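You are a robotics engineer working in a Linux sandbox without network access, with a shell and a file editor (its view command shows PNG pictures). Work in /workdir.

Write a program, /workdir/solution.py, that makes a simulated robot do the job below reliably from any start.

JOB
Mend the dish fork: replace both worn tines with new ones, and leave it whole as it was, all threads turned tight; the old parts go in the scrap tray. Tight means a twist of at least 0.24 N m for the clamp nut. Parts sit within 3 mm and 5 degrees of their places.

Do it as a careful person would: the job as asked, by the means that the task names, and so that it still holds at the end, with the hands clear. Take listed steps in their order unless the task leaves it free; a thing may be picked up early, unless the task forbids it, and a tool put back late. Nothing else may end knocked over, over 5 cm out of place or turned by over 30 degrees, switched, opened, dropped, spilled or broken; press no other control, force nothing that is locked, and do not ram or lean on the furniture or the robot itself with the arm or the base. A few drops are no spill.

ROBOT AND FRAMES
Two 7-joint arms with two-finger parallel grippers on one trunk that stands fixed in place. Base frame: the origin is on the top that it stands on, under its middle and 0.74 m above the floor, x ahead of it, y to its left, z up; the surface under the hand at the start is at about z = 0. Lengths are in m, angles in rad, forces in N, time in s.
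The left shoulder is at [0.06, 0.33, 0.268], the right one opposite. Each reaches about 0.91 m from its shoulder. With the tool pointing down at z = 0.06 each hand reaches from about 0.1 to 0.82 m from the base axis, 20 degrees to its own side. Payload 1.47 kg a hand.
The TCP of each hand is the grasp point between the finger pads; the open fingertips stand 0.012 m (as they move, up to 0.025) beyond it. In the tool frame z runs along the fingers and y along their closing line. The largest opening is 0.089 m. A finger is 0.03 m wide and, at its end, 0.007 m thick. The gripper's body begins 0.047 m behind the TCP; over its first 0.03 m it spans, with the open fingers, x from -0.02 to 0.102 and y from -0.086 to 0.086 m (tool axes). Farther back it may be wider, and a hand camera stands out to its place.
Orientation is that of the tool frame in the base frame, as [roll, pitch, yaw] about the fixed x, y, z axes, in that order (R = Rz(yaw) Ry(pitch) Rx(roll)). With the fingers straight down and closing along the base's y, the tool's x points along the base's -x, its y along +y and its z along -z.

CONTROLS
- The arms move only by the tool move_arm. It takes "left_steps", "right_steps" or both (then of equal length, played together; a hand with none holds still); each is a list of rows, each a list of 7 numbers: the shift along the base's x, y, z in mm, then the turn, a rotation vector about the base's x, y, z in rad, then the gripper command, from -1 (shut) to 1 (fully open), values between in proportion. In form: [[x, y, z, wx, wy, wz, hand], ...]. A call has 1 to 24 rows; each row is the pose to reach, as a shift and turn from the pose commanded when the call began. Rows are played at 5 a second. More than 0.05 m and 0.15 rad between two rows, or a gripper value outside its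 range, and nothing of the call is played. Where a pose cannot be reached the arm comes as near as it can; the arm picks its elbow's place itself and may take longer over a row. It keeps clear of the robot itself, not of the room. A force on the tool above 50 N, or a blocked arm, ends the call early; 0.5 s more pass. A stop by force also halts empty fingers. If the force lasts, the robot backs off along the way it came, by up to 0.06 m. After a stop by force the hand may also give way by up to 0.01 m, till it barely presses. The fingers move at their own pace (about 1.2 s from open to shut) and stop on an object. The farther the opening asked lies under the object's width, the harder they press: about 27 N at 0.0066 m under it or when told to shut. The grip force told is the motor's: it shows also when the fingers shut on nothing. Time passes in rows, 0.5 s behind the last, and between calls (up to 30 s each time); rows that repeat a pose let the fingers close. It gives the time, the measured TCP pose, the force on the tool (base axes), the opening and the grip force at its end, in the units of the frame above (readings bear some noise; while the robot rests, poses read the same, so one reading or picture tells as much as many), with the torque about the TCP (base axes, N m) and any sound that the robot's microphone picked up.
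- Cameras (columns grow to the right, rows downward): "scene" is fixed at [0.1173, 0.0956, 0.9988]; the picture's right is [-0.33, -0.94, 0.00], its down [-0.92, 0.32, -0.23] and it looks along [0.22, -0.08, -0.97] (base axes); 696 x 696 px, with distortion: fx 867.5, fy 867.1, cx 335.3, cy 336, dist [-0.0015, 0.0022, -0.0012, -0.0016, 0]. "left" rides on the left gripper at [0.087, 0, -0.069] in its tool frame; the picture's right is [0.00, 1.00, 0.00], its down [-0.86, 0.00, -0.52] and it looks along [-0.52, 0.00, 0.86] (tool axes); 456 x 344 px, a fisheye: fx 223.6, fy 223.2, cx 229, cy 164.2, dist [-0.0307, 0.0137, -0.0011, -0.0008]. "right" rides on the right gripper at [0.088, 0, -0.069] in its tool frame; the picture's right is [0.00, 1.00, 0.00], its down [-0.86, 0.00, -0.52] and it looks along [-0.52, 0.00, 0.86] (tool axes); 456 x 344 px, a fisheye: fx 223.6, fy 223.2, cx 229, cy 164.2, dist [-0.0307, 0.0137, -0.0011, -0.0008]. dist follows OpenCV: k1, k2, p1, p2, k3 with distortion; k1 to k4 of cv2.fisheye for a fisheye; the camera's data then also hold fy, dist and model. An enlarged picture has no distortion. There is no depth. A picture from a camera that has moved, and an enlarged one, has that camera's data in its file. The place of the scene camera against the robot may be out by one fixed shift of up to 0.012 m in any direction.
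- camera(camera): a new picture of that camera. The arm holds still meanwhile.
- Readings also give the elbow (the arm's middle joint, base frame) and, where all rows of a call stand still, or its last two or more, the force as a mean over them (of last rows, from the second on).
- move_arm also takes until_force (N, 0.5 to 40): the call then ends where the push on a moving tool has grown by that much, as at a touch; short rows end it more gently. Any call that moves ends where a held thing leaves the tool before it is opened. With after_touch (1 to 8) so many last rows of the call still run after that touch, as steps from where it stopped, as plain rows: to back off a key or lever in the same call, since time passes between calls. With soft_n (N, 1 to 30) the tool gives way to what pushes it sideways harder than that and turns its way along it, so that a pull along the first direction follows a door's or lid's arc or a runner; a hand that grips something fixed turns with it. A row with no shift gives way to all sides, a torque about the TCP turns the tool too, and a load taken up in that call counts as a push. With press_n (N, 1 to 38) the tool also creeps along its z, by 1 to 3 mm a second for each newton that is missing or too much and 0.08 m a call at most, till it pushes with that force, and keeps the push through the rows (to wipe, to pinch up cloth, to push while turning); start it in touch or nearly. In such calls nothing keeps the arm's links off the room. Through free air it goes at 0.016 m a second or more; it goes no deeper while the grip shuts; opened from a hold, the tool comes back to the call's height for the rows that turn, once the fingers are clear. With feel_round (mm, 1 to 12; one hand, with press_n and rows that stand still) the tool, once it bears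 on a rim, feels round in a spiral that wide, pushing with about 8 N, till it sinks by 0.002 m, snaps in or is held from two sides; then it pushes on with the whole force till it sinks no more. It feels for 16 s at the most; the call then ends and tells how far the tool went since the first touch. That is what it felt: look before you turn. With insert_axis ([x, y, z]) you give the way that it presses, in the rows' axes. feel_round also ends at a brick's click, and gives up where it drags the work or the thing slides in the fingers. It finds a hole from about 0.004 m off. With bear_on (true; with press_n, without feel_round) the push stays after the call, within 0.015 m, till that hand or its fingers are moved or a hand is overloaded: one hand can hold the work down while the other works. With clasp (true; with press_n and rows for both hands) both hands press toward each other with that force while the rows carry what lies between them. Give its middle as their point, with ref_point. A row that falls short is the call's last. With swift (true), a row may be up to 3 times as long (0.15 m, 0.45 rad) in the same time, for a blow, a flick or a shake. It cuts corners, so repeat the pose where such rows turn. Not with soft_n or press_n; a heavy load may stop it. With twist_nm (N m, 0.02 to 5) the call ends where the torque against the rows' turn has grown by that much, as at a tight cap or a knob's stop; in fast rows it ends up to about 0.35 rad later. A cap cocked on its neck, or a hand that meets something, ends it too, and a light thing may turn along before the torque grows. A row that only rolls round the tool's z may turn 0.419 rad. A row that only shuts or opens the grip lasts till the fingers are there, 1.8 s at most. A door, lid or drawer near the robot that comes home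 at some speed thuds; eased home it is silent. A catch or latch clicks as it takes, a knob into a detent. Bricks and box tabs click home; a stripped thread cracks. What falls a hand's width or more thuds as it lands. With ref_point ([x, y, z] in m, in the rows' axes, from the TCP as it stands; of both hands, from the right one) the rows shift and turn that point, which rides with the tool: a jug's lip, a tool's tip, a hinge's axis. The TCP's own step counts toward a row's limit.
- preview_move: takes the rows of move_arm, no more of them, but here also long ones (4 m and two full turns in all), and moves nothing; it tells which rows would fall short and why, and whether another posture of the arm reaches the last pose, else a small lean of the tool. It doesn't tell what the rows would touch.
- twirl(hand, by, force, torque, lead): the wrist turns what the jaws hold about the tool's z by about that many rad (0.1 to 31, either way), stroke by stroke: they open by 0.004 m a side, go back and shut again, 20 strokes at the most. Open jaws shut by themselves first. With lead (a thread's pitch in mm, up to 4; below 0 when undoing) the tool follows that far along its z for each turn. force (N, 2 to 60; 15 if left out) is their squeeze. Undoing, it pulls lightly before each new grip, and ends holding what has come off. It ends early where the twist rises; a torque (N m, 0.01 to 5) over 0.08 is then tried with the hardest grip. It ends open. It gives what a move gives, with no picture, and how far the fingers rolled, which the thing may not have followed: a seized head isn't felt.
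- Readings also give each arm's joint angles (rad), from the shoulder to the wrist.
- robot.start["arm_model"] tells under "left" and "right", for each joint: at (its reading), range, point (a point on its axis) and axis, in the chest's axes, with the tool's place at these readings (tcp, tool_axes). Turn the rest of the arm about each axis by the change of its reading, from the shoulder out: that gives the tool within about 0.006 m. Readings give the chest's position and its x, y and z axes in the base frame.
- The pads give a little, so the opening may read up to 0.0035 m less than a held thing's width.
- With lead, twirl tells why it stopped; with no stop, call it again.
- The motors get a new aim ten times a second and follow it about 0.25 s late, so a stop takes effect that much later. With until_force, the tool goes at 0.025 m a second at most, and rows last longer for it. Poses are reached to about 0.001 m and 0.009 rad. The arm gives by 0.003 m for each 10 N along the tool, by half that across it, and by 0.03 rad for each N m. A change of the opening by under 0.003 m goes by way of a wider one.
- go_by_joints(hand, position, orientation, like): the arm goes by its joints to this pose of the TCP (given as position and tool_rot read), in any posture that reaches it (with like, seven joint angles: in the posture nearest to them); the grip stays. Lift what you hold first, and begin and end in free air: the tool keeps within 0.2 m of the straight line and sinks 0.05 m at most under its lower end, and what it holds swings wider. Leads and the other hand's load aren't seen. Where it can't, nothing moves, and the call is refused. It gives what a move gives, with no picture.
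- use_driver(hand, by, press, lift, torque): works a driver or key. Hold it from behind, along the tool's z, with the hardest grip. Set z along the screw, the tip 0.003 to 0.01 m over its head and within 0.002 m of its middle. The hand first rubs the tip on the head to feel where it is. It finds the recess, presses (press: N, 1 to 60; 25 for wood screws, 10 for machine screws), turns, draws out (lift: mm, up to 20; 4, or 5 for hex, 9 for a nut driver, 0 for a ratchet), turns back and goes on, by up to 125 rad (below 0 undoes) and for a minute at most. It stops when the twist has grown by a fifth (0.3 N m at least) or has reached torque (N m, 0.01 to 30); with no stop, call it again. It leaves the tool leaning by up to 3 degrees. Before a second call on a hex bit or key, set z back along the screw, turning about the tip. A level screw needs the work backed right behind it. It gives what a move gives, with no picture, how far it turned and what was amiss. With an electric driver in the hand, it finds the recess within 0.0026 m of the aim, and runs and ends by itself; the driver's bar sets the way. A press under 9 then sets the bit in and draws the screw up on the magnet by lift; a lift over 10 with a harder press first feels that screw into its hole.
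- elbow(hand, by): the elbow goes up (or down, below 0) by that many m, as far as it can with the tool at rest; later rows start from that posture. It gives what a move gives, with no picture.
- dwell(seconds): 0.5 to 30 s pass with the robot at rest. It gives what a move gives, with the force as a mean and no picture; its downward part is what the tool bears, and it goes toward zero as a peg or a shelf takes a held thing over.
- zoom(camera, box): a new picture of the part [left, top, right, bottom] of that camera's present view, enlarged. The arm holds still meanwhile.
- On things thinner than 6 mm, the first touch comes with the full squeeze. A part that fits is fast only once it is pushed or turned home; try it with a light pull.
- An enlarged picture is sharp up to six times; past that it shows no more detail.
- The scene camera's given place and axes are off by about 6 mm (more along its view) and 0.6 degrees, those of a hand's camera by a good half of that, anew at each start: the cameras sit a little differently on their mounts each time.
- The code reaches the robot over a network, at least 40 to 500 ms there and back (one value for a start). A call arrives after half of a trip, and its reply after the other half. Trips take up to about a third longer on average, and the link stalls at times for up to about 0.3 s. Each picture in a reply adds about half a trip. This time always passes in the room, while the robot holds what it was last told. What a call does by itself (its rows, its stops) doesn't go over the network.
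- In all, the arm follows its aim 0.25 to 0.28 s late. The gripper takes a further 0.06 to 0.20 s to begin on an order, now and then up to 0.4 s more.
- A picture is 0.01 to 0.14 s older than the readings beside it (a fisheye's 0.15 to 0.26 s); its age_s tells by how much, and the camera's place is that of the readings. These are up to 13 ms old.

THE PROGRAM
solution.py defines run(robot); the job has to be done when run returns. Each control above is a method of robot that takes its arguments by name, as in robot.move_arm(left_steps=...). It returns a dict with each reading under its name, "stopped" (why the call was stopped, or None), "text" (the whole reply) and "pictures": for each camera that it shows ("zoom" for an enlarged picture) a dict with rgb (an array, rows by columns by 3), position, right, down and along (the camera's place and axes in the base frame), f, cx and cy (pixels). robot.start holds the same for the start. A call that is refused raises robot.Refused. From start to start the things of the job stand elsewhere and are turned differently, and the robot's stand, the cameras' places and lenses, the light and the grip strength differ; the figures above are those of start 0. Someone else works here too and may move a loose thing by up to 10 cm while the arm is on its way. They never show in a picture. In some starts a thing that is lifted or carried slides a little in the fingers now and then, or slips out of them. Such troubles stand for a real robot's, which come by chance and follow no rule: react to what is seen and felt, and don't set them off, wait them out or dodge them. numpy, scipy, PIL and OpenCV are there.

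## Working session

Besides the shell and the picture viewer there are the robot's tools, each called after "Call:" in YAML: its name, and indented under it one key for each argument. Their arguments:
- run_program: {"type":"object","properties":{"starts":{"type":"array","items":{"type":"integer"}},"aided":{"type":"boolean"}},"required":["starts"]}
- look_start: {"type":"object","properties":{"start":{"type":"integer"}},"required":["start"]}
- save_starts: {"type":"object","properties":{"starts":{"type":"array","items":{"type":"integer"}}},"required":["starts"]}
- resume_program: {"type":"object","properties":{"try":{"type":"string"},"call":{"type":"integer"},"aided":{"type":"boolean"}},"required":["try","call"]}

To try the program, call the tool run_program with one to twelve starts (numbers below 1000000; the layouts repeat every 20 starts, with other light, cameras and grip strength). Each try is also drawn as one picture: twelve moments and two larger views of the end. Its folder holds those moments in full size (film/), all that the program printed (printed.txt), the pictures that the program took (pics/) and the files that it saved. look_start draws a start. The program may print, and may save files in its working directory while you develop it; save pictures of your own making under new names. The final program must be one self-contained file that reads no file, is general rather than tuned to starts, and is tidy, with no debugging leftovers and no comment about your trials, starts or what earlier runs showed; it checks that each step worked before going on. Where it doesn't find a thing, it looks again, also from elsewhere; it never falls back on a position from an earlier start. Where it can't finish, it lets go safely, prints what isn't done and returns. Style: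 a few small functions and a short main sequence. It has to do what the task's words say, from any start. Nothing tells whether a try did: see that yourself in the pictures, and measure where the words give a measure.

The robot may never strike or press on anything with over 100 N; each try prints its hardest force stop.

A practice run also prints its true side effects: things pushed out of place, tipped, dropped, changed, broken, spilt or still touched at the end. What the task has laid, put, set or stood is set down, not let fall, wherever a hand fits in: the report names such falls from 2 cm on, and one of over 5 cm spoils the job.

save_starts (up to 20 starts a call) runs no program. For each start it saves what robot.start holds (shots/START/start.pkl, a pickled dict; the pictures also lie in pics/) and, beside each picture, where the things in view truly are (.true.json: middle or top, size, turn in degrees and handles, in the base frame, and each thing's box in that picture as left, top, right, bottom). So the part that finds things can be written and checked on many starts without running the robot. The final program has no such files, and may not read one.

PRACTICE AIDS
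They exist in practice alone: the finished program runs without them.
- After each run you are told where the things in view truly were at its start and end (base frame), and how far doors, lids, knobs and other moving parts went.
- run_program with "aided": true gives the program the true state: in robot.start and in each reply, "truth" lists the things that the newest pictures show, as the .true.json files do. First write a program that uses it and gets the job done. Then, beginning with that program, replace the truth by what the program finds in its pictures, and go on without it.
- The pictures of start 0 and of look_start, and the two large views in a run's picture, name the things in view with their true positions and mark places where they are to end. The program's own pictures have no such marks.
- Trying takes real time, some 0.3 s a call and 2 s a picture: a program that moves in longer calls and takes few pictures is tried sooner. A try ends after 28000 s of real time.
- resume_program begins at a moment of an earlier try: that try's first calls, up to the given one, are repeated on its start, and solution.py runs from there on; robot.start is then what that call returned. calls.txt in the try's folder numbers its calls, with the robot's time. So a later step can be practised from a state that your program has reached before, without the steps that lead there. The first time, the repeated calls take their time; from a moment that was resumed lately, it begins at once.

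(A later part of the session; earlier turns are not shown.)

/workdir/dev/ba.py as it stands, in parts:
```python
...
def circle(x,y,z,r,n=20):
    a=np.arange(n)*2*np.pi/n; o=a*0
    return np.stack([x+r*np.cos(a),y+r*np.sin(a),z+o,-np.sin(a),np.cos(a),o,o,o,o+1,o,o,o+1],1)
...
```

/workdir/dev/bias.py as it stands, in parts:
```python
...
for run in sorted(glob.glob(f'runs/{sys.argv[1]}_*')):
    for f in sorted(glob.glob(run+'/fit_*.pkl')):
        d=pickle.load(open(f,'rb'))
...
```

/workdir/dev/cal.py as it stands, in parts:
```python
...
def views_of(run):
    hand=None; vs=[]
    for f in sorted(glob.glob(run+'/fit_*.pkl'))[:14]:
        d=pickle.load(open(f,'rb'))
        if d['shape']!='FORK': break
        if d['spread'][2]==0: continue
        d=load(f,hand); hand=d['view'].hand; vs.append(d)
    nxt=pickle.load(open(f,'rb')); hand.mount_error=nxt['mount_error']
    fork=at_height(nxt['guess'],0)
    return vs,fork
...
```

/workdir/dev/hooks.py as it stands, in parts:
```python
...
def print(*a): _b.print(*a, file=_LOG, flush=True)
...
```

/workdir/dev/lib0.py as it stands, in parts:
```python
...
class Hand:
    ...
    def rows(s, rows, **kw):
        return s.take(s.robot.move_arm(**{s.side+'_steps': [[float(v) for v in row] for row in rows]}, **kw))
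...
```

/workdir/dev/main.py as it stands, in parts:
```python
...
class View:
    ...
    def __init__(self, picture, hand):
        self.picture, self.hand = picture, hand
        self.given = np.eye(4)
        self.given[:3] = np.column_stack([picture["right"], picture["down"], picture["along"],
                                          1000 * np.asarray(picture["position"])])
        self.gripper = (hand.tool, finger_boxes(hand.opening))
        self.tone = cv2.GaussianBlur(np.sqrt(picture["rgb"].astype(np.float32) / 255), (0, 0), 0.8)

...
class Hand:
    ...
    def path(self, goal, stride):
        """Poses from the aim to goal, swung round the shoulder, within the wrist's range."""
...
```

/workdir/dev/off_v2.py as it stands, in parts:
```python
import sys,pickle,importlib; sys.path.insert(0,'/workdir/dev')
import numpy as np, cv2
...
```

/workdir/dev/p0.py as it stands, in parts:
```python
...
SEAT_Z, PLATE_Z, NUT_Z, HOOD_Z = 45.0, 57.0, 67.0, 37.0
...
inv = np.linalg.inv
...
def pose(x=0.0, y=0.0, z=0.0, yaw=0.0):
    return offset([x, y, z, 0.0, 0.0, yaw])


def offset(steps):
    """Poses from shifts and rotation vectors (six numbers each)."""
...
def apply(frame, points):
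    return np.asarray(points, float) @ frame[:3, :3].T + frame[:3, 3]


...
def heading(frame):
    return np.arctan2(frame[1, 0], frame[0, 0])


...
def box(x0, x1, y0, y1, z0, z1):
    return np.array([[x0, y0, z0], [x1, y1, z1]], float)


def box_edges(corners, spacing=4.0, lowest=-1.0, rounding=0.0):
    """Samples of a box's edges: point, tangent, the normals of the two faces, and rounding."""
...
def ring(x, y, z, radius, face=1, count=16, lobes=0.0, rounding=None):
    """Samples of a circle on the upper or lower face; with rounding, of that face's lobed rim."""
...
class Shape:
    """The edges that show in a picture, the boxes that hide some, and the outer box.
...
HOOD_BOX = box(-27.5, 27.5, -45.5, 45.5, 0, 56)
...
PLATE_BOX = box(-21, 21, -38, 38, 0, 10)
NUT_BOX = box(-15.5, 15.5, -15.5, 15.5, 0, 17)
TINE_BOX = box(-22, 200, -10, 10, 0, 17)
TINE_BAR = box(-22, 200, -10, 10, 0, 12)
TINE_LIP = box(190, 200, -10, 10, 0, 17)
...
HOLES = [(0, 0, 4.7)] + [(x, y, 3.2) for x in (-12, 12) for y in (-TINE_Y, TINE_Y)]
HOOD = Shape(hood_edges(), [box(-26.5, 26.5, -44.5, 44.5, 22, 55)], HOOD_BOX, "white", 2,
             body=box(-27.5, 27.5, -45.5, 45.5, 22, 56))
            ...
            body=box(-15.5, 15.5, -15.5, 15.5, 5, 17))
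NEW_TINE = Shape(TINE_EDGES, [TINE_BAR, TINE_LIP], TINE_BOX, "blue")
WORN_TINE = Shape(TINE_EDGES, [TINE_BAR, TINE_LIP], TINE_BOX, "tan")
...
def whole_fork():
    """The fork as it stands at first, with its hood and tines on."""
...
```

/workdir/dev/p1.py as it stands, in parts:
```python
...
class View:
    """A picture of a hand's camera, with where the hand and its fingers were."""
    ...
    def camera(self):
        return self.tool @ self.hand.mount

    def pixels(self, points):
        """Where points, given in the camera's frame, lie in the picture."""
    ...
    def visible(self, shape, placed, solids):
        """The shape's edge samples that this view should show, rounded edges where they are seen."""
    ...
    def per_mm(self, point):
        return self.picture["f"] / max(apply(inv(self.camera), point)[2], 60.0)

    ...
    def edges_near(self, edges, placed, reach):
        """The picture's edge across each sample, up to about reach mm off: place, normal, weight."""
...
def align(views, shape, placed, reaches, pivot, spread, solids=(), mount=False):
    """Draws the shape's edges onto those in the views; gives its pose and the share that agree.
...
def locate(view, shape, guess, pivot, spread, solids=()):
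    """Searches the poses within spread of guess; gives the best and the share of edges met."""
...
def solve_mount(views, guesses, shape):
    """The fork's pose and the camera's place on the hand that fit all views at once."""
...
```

```bash
cd /workdir; cat > dev/off.py <<'E'
import sys,pickle,glob,re; sys.path.insert(0,'/workdir/dev'); sys.path.insert(0,'/workdir/tmp')
import numpy as np, cv2, os
if os.environ.get('M01'):
    import m01 as M
    from m01 import *
else:
    import main as M
    from main import *
np.set_printoptions(precision=2,suppress=True,linewidth=200)
class H: pass
def given(p):
    g=np.eye(4); g[:3]=np.column_stack([p["right"],p["down"],p["along"],1000*np.asarray(p["position"])]); return g
def view_of(d,hand=None):
    p=dict(d['picture']); p['rgb']=cv2.imdecode(p['rgb'],-1)
    if hand is None:
        hand=H(); hand.table=d['table']
        hand.mount=d['mount'] if 'mount' in d else inv(d['gripper'][0])@given(p)@d['mount_error']
    hand.tool=d['gripper'][0]; hand.opening=2*d['gripper'][1][0][0,1]
    return View(p,hand)
def load(f,hand=None):
    d=pickle.load(open(f,'rb'))
    if 'views' in d:
        vs=[]
        for x in d['views']: vs.append(view_of(x,hand)); hand=vs[-1].hand
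        d['views']=vs
    else: d['view']=view_of(d,hand)
    return d
def ps(T): return f"({T[0,3]:.2f},{T[1,3]:.2f},{T[2,3]:.2f} yaw {np.degrees(heading(T)):.1f} up {T[2,:3]})"
def draw(view,shape,placed,solids=(),tag='',s=2):
    im=cv2.resize(view.picture['rgb'][:,:,::-1],None,fx=s,fy=s,interpolation=cv2.INTER_CUBIC)
    ed=view.visible(shape,placed,solids)
    if len(ed):
        e,nn,w=view.edges_near(ed,placed,0.5)
        px=view.pixels(apply(inv(view.camera)@placed,ed[:,:3]))
        for a,b,c in zip(px,e,w):
            ok=np.hypot(*(a-b))<0.45*view.per_mm(placed[:3,3]) and c>0.1
            cv2.circle(im,tuple(np.round(((a+.5)*s-.5)*16).astype(int).tolist()),16,(0,255,0) if ok else (0,0,255),-1,cv2.LINE_AA,4)
    cv2.putText(im,tag,(3,im.shape[0]-6),0,0.6,(0,255,255),1)
    return im
FORK_Y={**dict.fromkeys((0,1,2,3,6,10,11,12,15,18,19),-100),9:-50,7:0,13:0,**dict.fromkeys((4,5,14,16),100),8:200,17:200}
def true_fork(run): return pose(296,FORK_Y[int(run.split('start')[1])%20],0,np.pi/2)
def cal_views(run):
    hand=None; vs=[]
    for f in sorted(glob.glob(run+'/fit_*.pkl'))[:14]:
        d=pickle.load(open(f,'rb'))
        if d['shape']!='FORK': break
        if d['spread'][2]==0: continue
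        d=load(f,hand); hand=d['view'].hand; vs.append(d)
    return vs
E
cat > dev/dims.py <<'E'
from off import *
from scipy.sparse import lil_matrix
runs=[r for r in sorted(glob.glob('/workdir/runs/014_*')) if not r.endswith('start7')]
shape=whole_fork(); data=[]
for run in runs:
    ds=cal_views(run); vs=[d['view'] for d in ds]
    gs=[locate(v,shape,d['placed'],d['placed'],(6,6,9,0,0,0.012))[0] for v,d in zip(vs,ds)]
    f,s=solve_mount(vs,gs,shape); print(run[-7:],ps(f),round(s,2)); data.append((run,vs,f))
# linear model: offsets of faces
def group(e):
    p=e[:3]; 
    if e[12]>0: return 'hood'
    if abs(p[2]-HOOD_Z)<.1: return 'block'
    if abs(p[2]-SEAT_Z)<.1: return 'rest'
    return 'tabs' if -72<p[0]<-48 and (abs(p[1])>50 or abs(p[0]+71.6)<.1 or abs(p[0]+48.3)<.1) else 'base'
names={}; rows=[]; rhs=[]; W=[]
for k,(run,vs,f) in enumerate(data):
    for v in vs:
        ed=v.visible(shape,f,()); e,nn,w=v.edges_near(ed,f,0.8); pm=v.per_mm(f[:3,3])
        def res(P,m=np.eye(4)): return ((v.pixels(apply(inv(v.camera@m)@f,P))-e)*nn).sum(1)/pm
        r=res(ed[:,:3]); J=[res(ed[:,:3],offset(np.eye(6)[i]*[1,1,1,.003,.003,.003]))-r for i in range(6)]
        d1=res(ed[:,:3]+ed[:,6:9])-r; d2=res(ed[:,:3]+ed[:,9:12])-r
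        sh=Shape([shape.edges*np.r_[np.ones(12),1.05]],shape.boxes,shape.outer,'tan'); e2=v.visible(sh,f,())
        j=np.linalg.norm(ed[:,None,:3]-e2[None,:,:3],axis=2).argmin(1); dr=(res(e2[j,:3])-r)*10
        for i in range(len(ed)):
            if w[i]<0.1 or abs(dr[i])>3: continue
            row={names.setdefault((k,a),len(names)):J[a][i] for a in range(6)}; g=group(ed[i])
            for n,dd in ((ed[i,6:9],d1[i]),(ed[i,9:12],d2[i])):
                a=int(abs(n).argmax()); key=g+' '+('xyz'[a] if a==1 or g=='hood' and a==0 else '+-'[int(n[a]<0)]+'xyz'[a])
                row[names.setdefault(key,len(names))]=dd
            if g=='hood': row[names.setdefault('hood r',len(names))]=dr[i]
            rows.append(row); rhs.append(-r[i]); W.append(w[i])
A=np.zeros((len(rows),len(names)))
for i,row in enumerate(rows):
    for j,x in row.items(): A[i,j]=x
b=np.array(rhs); W=np.array(W); x=np.zeros(len(names)); lam=np.ones(len(names))*.05; lam[names['base +z']]=1e4
for _ in range(15):
    w=W/(1+((A@x-b)/0.25)**2); x=np.linalg.solve(A.T@(A*w[:,None])+np.diag(lam),A.T@(w*b))
print({k:round(float(x[j]),2) for k,j in names.items() if isinstance(k,str)}, np.median(abs(b)), np.median(abs(A@x-b)))
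print(np.mean([[x[names[k,a]] for a in range(6)] for k in range(len(data))],0))
E
cd dev; M01=1 python dims.py
```

```text
_start1 (295.90,-99.94,0.00 yaw 90.0 up [0. 0. 1.]) 0.66
start10 (296.10,-99.89,0.00 yaw 90.1 up [0. 0. 1.]) 0.63
start14 (295.97,100.12,0.00 yaw 90.0 up [0. 0. 1.]) 0.6
start16 (295.89,100.14,0.00 yaw 90.1 up [0. 0. 1.]) 0.65
start17 (295.85,200.13,0.00 yaw 89.9 up [0. 0. 1.]) 0.65
_start2 (295.72,-99.91,0.00 yaw 90.0 up [0. 0. 1.]) 0.64
_start3 (296.05,-99.73,0.00 yaw 90.0 up [0. 0. 1.]) 0.67
_start4 (296.00,99.97,0.00 yaw 90.1 up [0. 0. 1.]) 0.62
_start5 (295.80,100.19,0.00 yaw 89.9 up [0. 0. 1.]) 0.69
_start6 (296.08,-99.83,0.00 yaw 90.1 up [0. 0. 1.]) 0.63
_start9 (296.08,-49.91,0.00 yaw 90.0 up [0. 0. 1.]) 0.69
{'base y': -0.1, 'base +z': 0.0, 'base -x': -0.0, 'tabs y': -0.16, 'tabs +z': 0.06, 'tabs -x': -0.05, 'tabs +x': -0.06, 'block y': 0.32, 'block +z': 0.0, 'block -x': -0.04, 'rest y': -0.05, 'rest +z': 0.25, 'rest -x': 0.02, 'rest +x': 0.15, 'hood y': -0.33, 'hood +z': -0.06, 'hood r': -1.5, 'hood x': -0.35, 'base +x': -0.3, 'block +x': 0.29} 0.2526449807847969 0.23693614832788273
[-0.   -0.03 -0.3  -0.25  0.01  0.01]
```

```bash
cd /workdir/dev; cat > dims2.py <<'E'
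from off import *
import sys
runs=[r for r in sorted(glob.glob('/workdir/runs/014_*')) if not r.endswith('start7')]
if not os.path.exists('../tmp/mounts.pkl'):
    shape=whole_fork(); ms={}
    for run in runs:
        ds=cal_views(run); vs=[d['view'] for d in ds]
        gs=[locate(v,shape,d['placed'],d['placed'],(6,6,9,0,0,0.012))[0] for v,d in zip(vs,ds)]
        f,s=solve_mount(vs,gs,shape); ms[run]=vs[0].hand.mount
    pickle.dump(ms,open('../tmp/mounts.pkl','wb'))
ms=pickle.load(open('../tmp/mounts.pkl','rb'))
def hood(hx,hy,top,r):
    B=box(-hx,hx,-hy,hy,0,top); shell=box_edges(HOOD_BOX,rounding=r); shell=shell[(shell[:,2]>1)|(abs(shell[:,1])>38)]
    shell[:,:3]*=[hx/27.5,hy/45.5,top/56]
    return Shape([shell],HOOD.boxes,B,'white',2)
def nut(R,lob,top,bot,r,ri,ro,zi):
    return Shape([ring(0,0,top,R,1,72,lob,r),ring(0,0,bot,R,-1,72,lob,r),ring(0,0,zi,ri,1,24),ring(0,0,zi,ro,1,24)],[box(-10,10,-10,10,6,15)],NUT_BOX,'red',12)
def plate(hx,hy,top,r0,r1):
    e=box_edges(PLATE_BOX); e[:,:3]*=[hx/21,hy/38,top/10]
    return Shape([e,ring(0,0,top,r0)]+[ring(x,y,top,r1) for x,y,_ in HOLES[1:]],[PLATE_BOX*0.98+[0,0,.1]],PLATE_BOX,'grey',2)
def tine(x0,x1,hy,top,r):
    e=box_edges(TINE_BAR,6.); e[:,0]=x0+(e[:,0]+22)*(x1-x0)/222; e[:,1:3]*=[hy/10,top/12]
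    return Shape([e]+[ring(x,0,top,r,1,24) for x in(-12,12)],[box(-21.5,199,-9.7,9.7,.3,11.6),TINE_LIP],TINE_BOX,'blue')
CASES={'HOOD':(hood,[27.5,45.5,56,2.]),'NUT':(nut,[15.2,.6,17,5,1.2,4.7,6.3,17]),'PLATE':(plate,[21,38,10,4.7,3.2]),'NEW_TINE':(tine,[-22,200,10,12,3.2])}
name=sys.argv[1]; make,p=CASES[name]; p=np.array(p,float); items=[]
for run in runs:
    n=0
    for f in sorted(glob.glob(run+'/fit_*.pkl')):
        d=pickle.load(open(f,'rb'))
        if d['shape']!=name or d['share']<0.72 or (not d['held'] and (d['spread'][2] or not d['spread'][0])): continue
        d=load(f); d['view'].hand.mount=ms[run]; 
        if name=='NUT': d['placed']=pose(*d['placed'][:3,3],heading(d['placed'])+np.pi/12)
        d['sp']=(6,6,6,0,0.1*(name=='NEW_TINE'),0.1) if d['held'] else (6,6,0,0,0,0.1); d['run']=run
        if d['held'] and name!='NEW_TINE': d['placed']=pose(*d['placed'][:3,3],heading(d['placed']))
        items.append(d); n+=1
        if n>=6: break
for it in range(4):
    sh=make(*p); H_=np.eye(len(p))*3.; g=np.zeros(len(p)); shares=[]
    for d in items:
        v=d['view']; d['placed'],s=align([v],sh,d['placed'],(1.5,.8,.5) if it==0 else (.5,),d['placed'],d['sp'],d['solids']); T=d['placed']; shares.append(s)
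        ed=v.visible(sh,T,d['solids']); e,nn,w=v.edges_near(ed,T,0.6); pm=v.per_mm(T[:3,3])
        def res(P,T=T): return ((v.pixels(apply(inv(v.camera)@T,P))-e)*nn).sum(1)/pm
        r=res(ed[:,:3]); Jp=np.array([res(ed[:,:3],T@offset(np.eye(6)[i]*[.1,.1,.1,.003,.003,.003]))-r for i in np.flatnonzero(d['sp'])]).T
        Js=[]
        for i in range(len(p)):
            e2=v.visible(make(*(p+np.eye(len(p))[i]*.02)),T,d['solids']); D=np.linalg.norm(ed[:,None,:3]-e2[None,:,:3],axis=2)
            Js.append(np.where(D.min(1)<.1,(res(e2[D.argmin(1),:3])-r)/.02,0))
        Js=np.array(Js).T; w=np.sqrt(w/(1+(r/.2)**2))[:,None]; Jp,Js,r=Jp*w,Js*w,r*w[:,0]
        Q=np.eye(len(r))-Jp@np.linalg.pinv(Jp); H_+=Js.T@Q@Js; g+=Js.T@Q@r
    print(name,len(items),p,'share',np.mean(shares).round(3)); p=p-1.5*np.linalg.solve(H_,g)
out=[]; hs=[]
for d in items:
    if d['held']: hs.append((inv(d['view'].tool)@d['placed'])[:3,3]-(inv(d['view'].tool)@d['guess'])[:3,3])
    elif d['placed'][2,3]>30: out.append((inv(true_fork(d['run']))@d['placed'])[:2,3])
print('seated',np.array(out).T); print('held',np.array(hs).T)
ims=[draw(d['view'],sh,d['placed'],d['solids'],s=1.2) for d in items[:6]]
cv2.imwrite(f'../tmp/{name}.png',np.vstack([np.hstack(ims[:3]),np.hstack(ims[3:6])]))
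E
M01=1 python dims2.py HOOD; (M01=1 python dims2.py NUT > ../tmp/n.txt &  M01=1 python dims2.py PLATE; wait; cat ../tmp/n.txt); M01=1 python dims2.py NEW_TINE
```

```text
HOOD 48 [27.5 45.5 56.   2. ] share 0.899
HOOD 48 [27.56 45.57 55.91  2.16] share 0.896
HOOD 48 [27.58 45.61 55.88  2.23] share 0.898
HOOD 48 [27.6  45.65 55.86  2.29] share 0.902
seated [[-0.06  0.    0.36 -0.18  0.35  0.27 -0.17  0.31 -0.2 ]
 [ 0.07  0.47  0.67  0.21  0.57  1.01  0.71  0.1   0.23]]
held [[ 0.83 -1.18  0.84 -0.08 -0.2   0.04 -0.51  0.16 -1.15 -0.07  0.28  0.45  0.83  0.69  1.68  1.67  0.3   0.31  0.36 -0.69  0.21  0.25  0.1   0.63]
 [ 1.49 -0.61  0.79 -0.09  0.64 -0.32  0.77  0.17  0.55 -0.07  0.4  -0.05  0.22  0.88 -0.03  0.76 -0.49  0.3  -0.4  -0.43 -0.99  0.4   0.26 -0.02]
 [-0.59  0.54 -4.48  3.56 -0.52 -0.67 -0.42 -0.22 -0.72 -0.52 -0.42 -0.31 -0.18 -0.32 -0.31 -1.02 -0.57 -0.38 -0.45 -1.09 -0.04 -0.49 -0.09 -0.46]]
PLATE 54 [21.  38.  10.   4.7  3.2] share 0.978
PLATE 54 [21.01 37.96  9.98  4.66  3.37] share 0.978
PLATE 54 [20.99 37.95 10.04  4.67  3.35] share 0.98
PLATE 54 [20.99 37.95 10.04  4.66  3.35] share 0.981
seated [[-0.06  0.6  -0.06  0.1   0.58  0.15  0.64  0.23  0.02 -0.19  0.14  0.1   0.92  0.31  0.67  0.21 -0.24]
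 [ 0.32 -0.43  0.47 -0.23  0.38 -0.12  0.12  0.19  0.31 -0.01  0.28  0.12  0.32 -0.61 -0.16 -0.14 -0.88]]
held [[ 2.19  1.81  0.06 -0.54  0.33 -0.05  0.5   0.7   1.38  0.33  1.71  1.1   1.56 -0.15  1.64  1.27 -0.04  0.97  0.65]
 [ 0.24  1.13  0.24 -0.29 -0.12 -0.43 -0.07 -0.15 -0.08  0.76  0.02 -0.09 -0.26 -0.24  0.31 -0.12 -0.21 -0.62 -0.36]
 [-0.24 -0.15 -0.55 -0.47 -0.08  0.02 -0.72 -0.61 -0.49 -0.52 -0.23 -0.14  0.62 -0.25 -0.44 -0.28 -0.22 -0.28 -0.32]]
NUT 44 [15.2  0.6 17.   5.   1.2  4.7  6.3 17. ] share 0.708
NUT 44 [15.41  0.46 17.63  4.32  1.32  4.64  6.27 17.13] share 0.9
NUT 44 [15.58  0.48 17.88  4.18  1.56  4.55  6.24 17.06] share 0.965
NUT 44 [15.95  0.49 18.22  4.    2.61  4.48  6.24 16.97] share 0.983
seated [[ 0.05  0.21  0.08  0.74 -0.41 -0.26  0.1   0.66  0.38  0.14]
 [ 0.26  0.18  0.32  0.34 -0.1   0.08  0.02  0.86 -0.1   0.13]]
held [[-1.22 -1.9  -0.84 -2.17 -1.2  -0.02 -0.49  0.04 -1.24  1.19 -1.03 -1.63  0.63 -1.51 -2.12  0.33]
 [ 0.53  0.36 -0.02  0.45 -0.09 -0.28  0.41  0.48  0.38  0.16 -0.05 -0.08  0.05  0.04  0.04  0.14]
 [ 0.5  -0.09  0.91  0.39 -0.48  0.42  0.27  0.71 -1.05  0.55  2.57  0.32 -3.83  0.97  1.4   0.68]]
NEW_TINE 46 [-22.  200.   10.   12.    3.2] share 0.861
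NEW_TINE 46 [-21.97 200.09   9.86  11.87   3.28] share 0.915
NEW_TINE 46 [-21.97 200.16   9.83  11.8    3.34] share 0.923
NEW_TINE 46 [-22.   200.23   9.82  11.74   3.38] share 0.927
seated [[  0.68   0.68   0.42   0.07   0.59  -0.12  -0.19  -0.7    0.68  -0.44   0.04   0.47]
 [ 26.97 -25.74 -24.82  25.29 -26.22  26.51 -25.42  25.99  25.96 -26.29 -25.99  25.36]]
held [[ 1.39  0.99  1.82  0.02 -0.27 -0.24  0.17  0.5   0.22  0.26  0.1   1.43  0.46  0.64  0.47 -0.13  0.77]
 [ 1.38  1.27  1.72  0.17  0.99  1.27  0.05 -0.05 -0.16  0.36  0.48 -0.15  0.38 -0.27 -0.25 -0.81  1.05]
 [-0.72  0.1  -0.56 -1.12 -1.27 -0.37 -1.93 -1.24 -1.21 -0.82 -0.8  -0.59 -0.79 -1.39 -1.08 -0.8  -0.95]]
```

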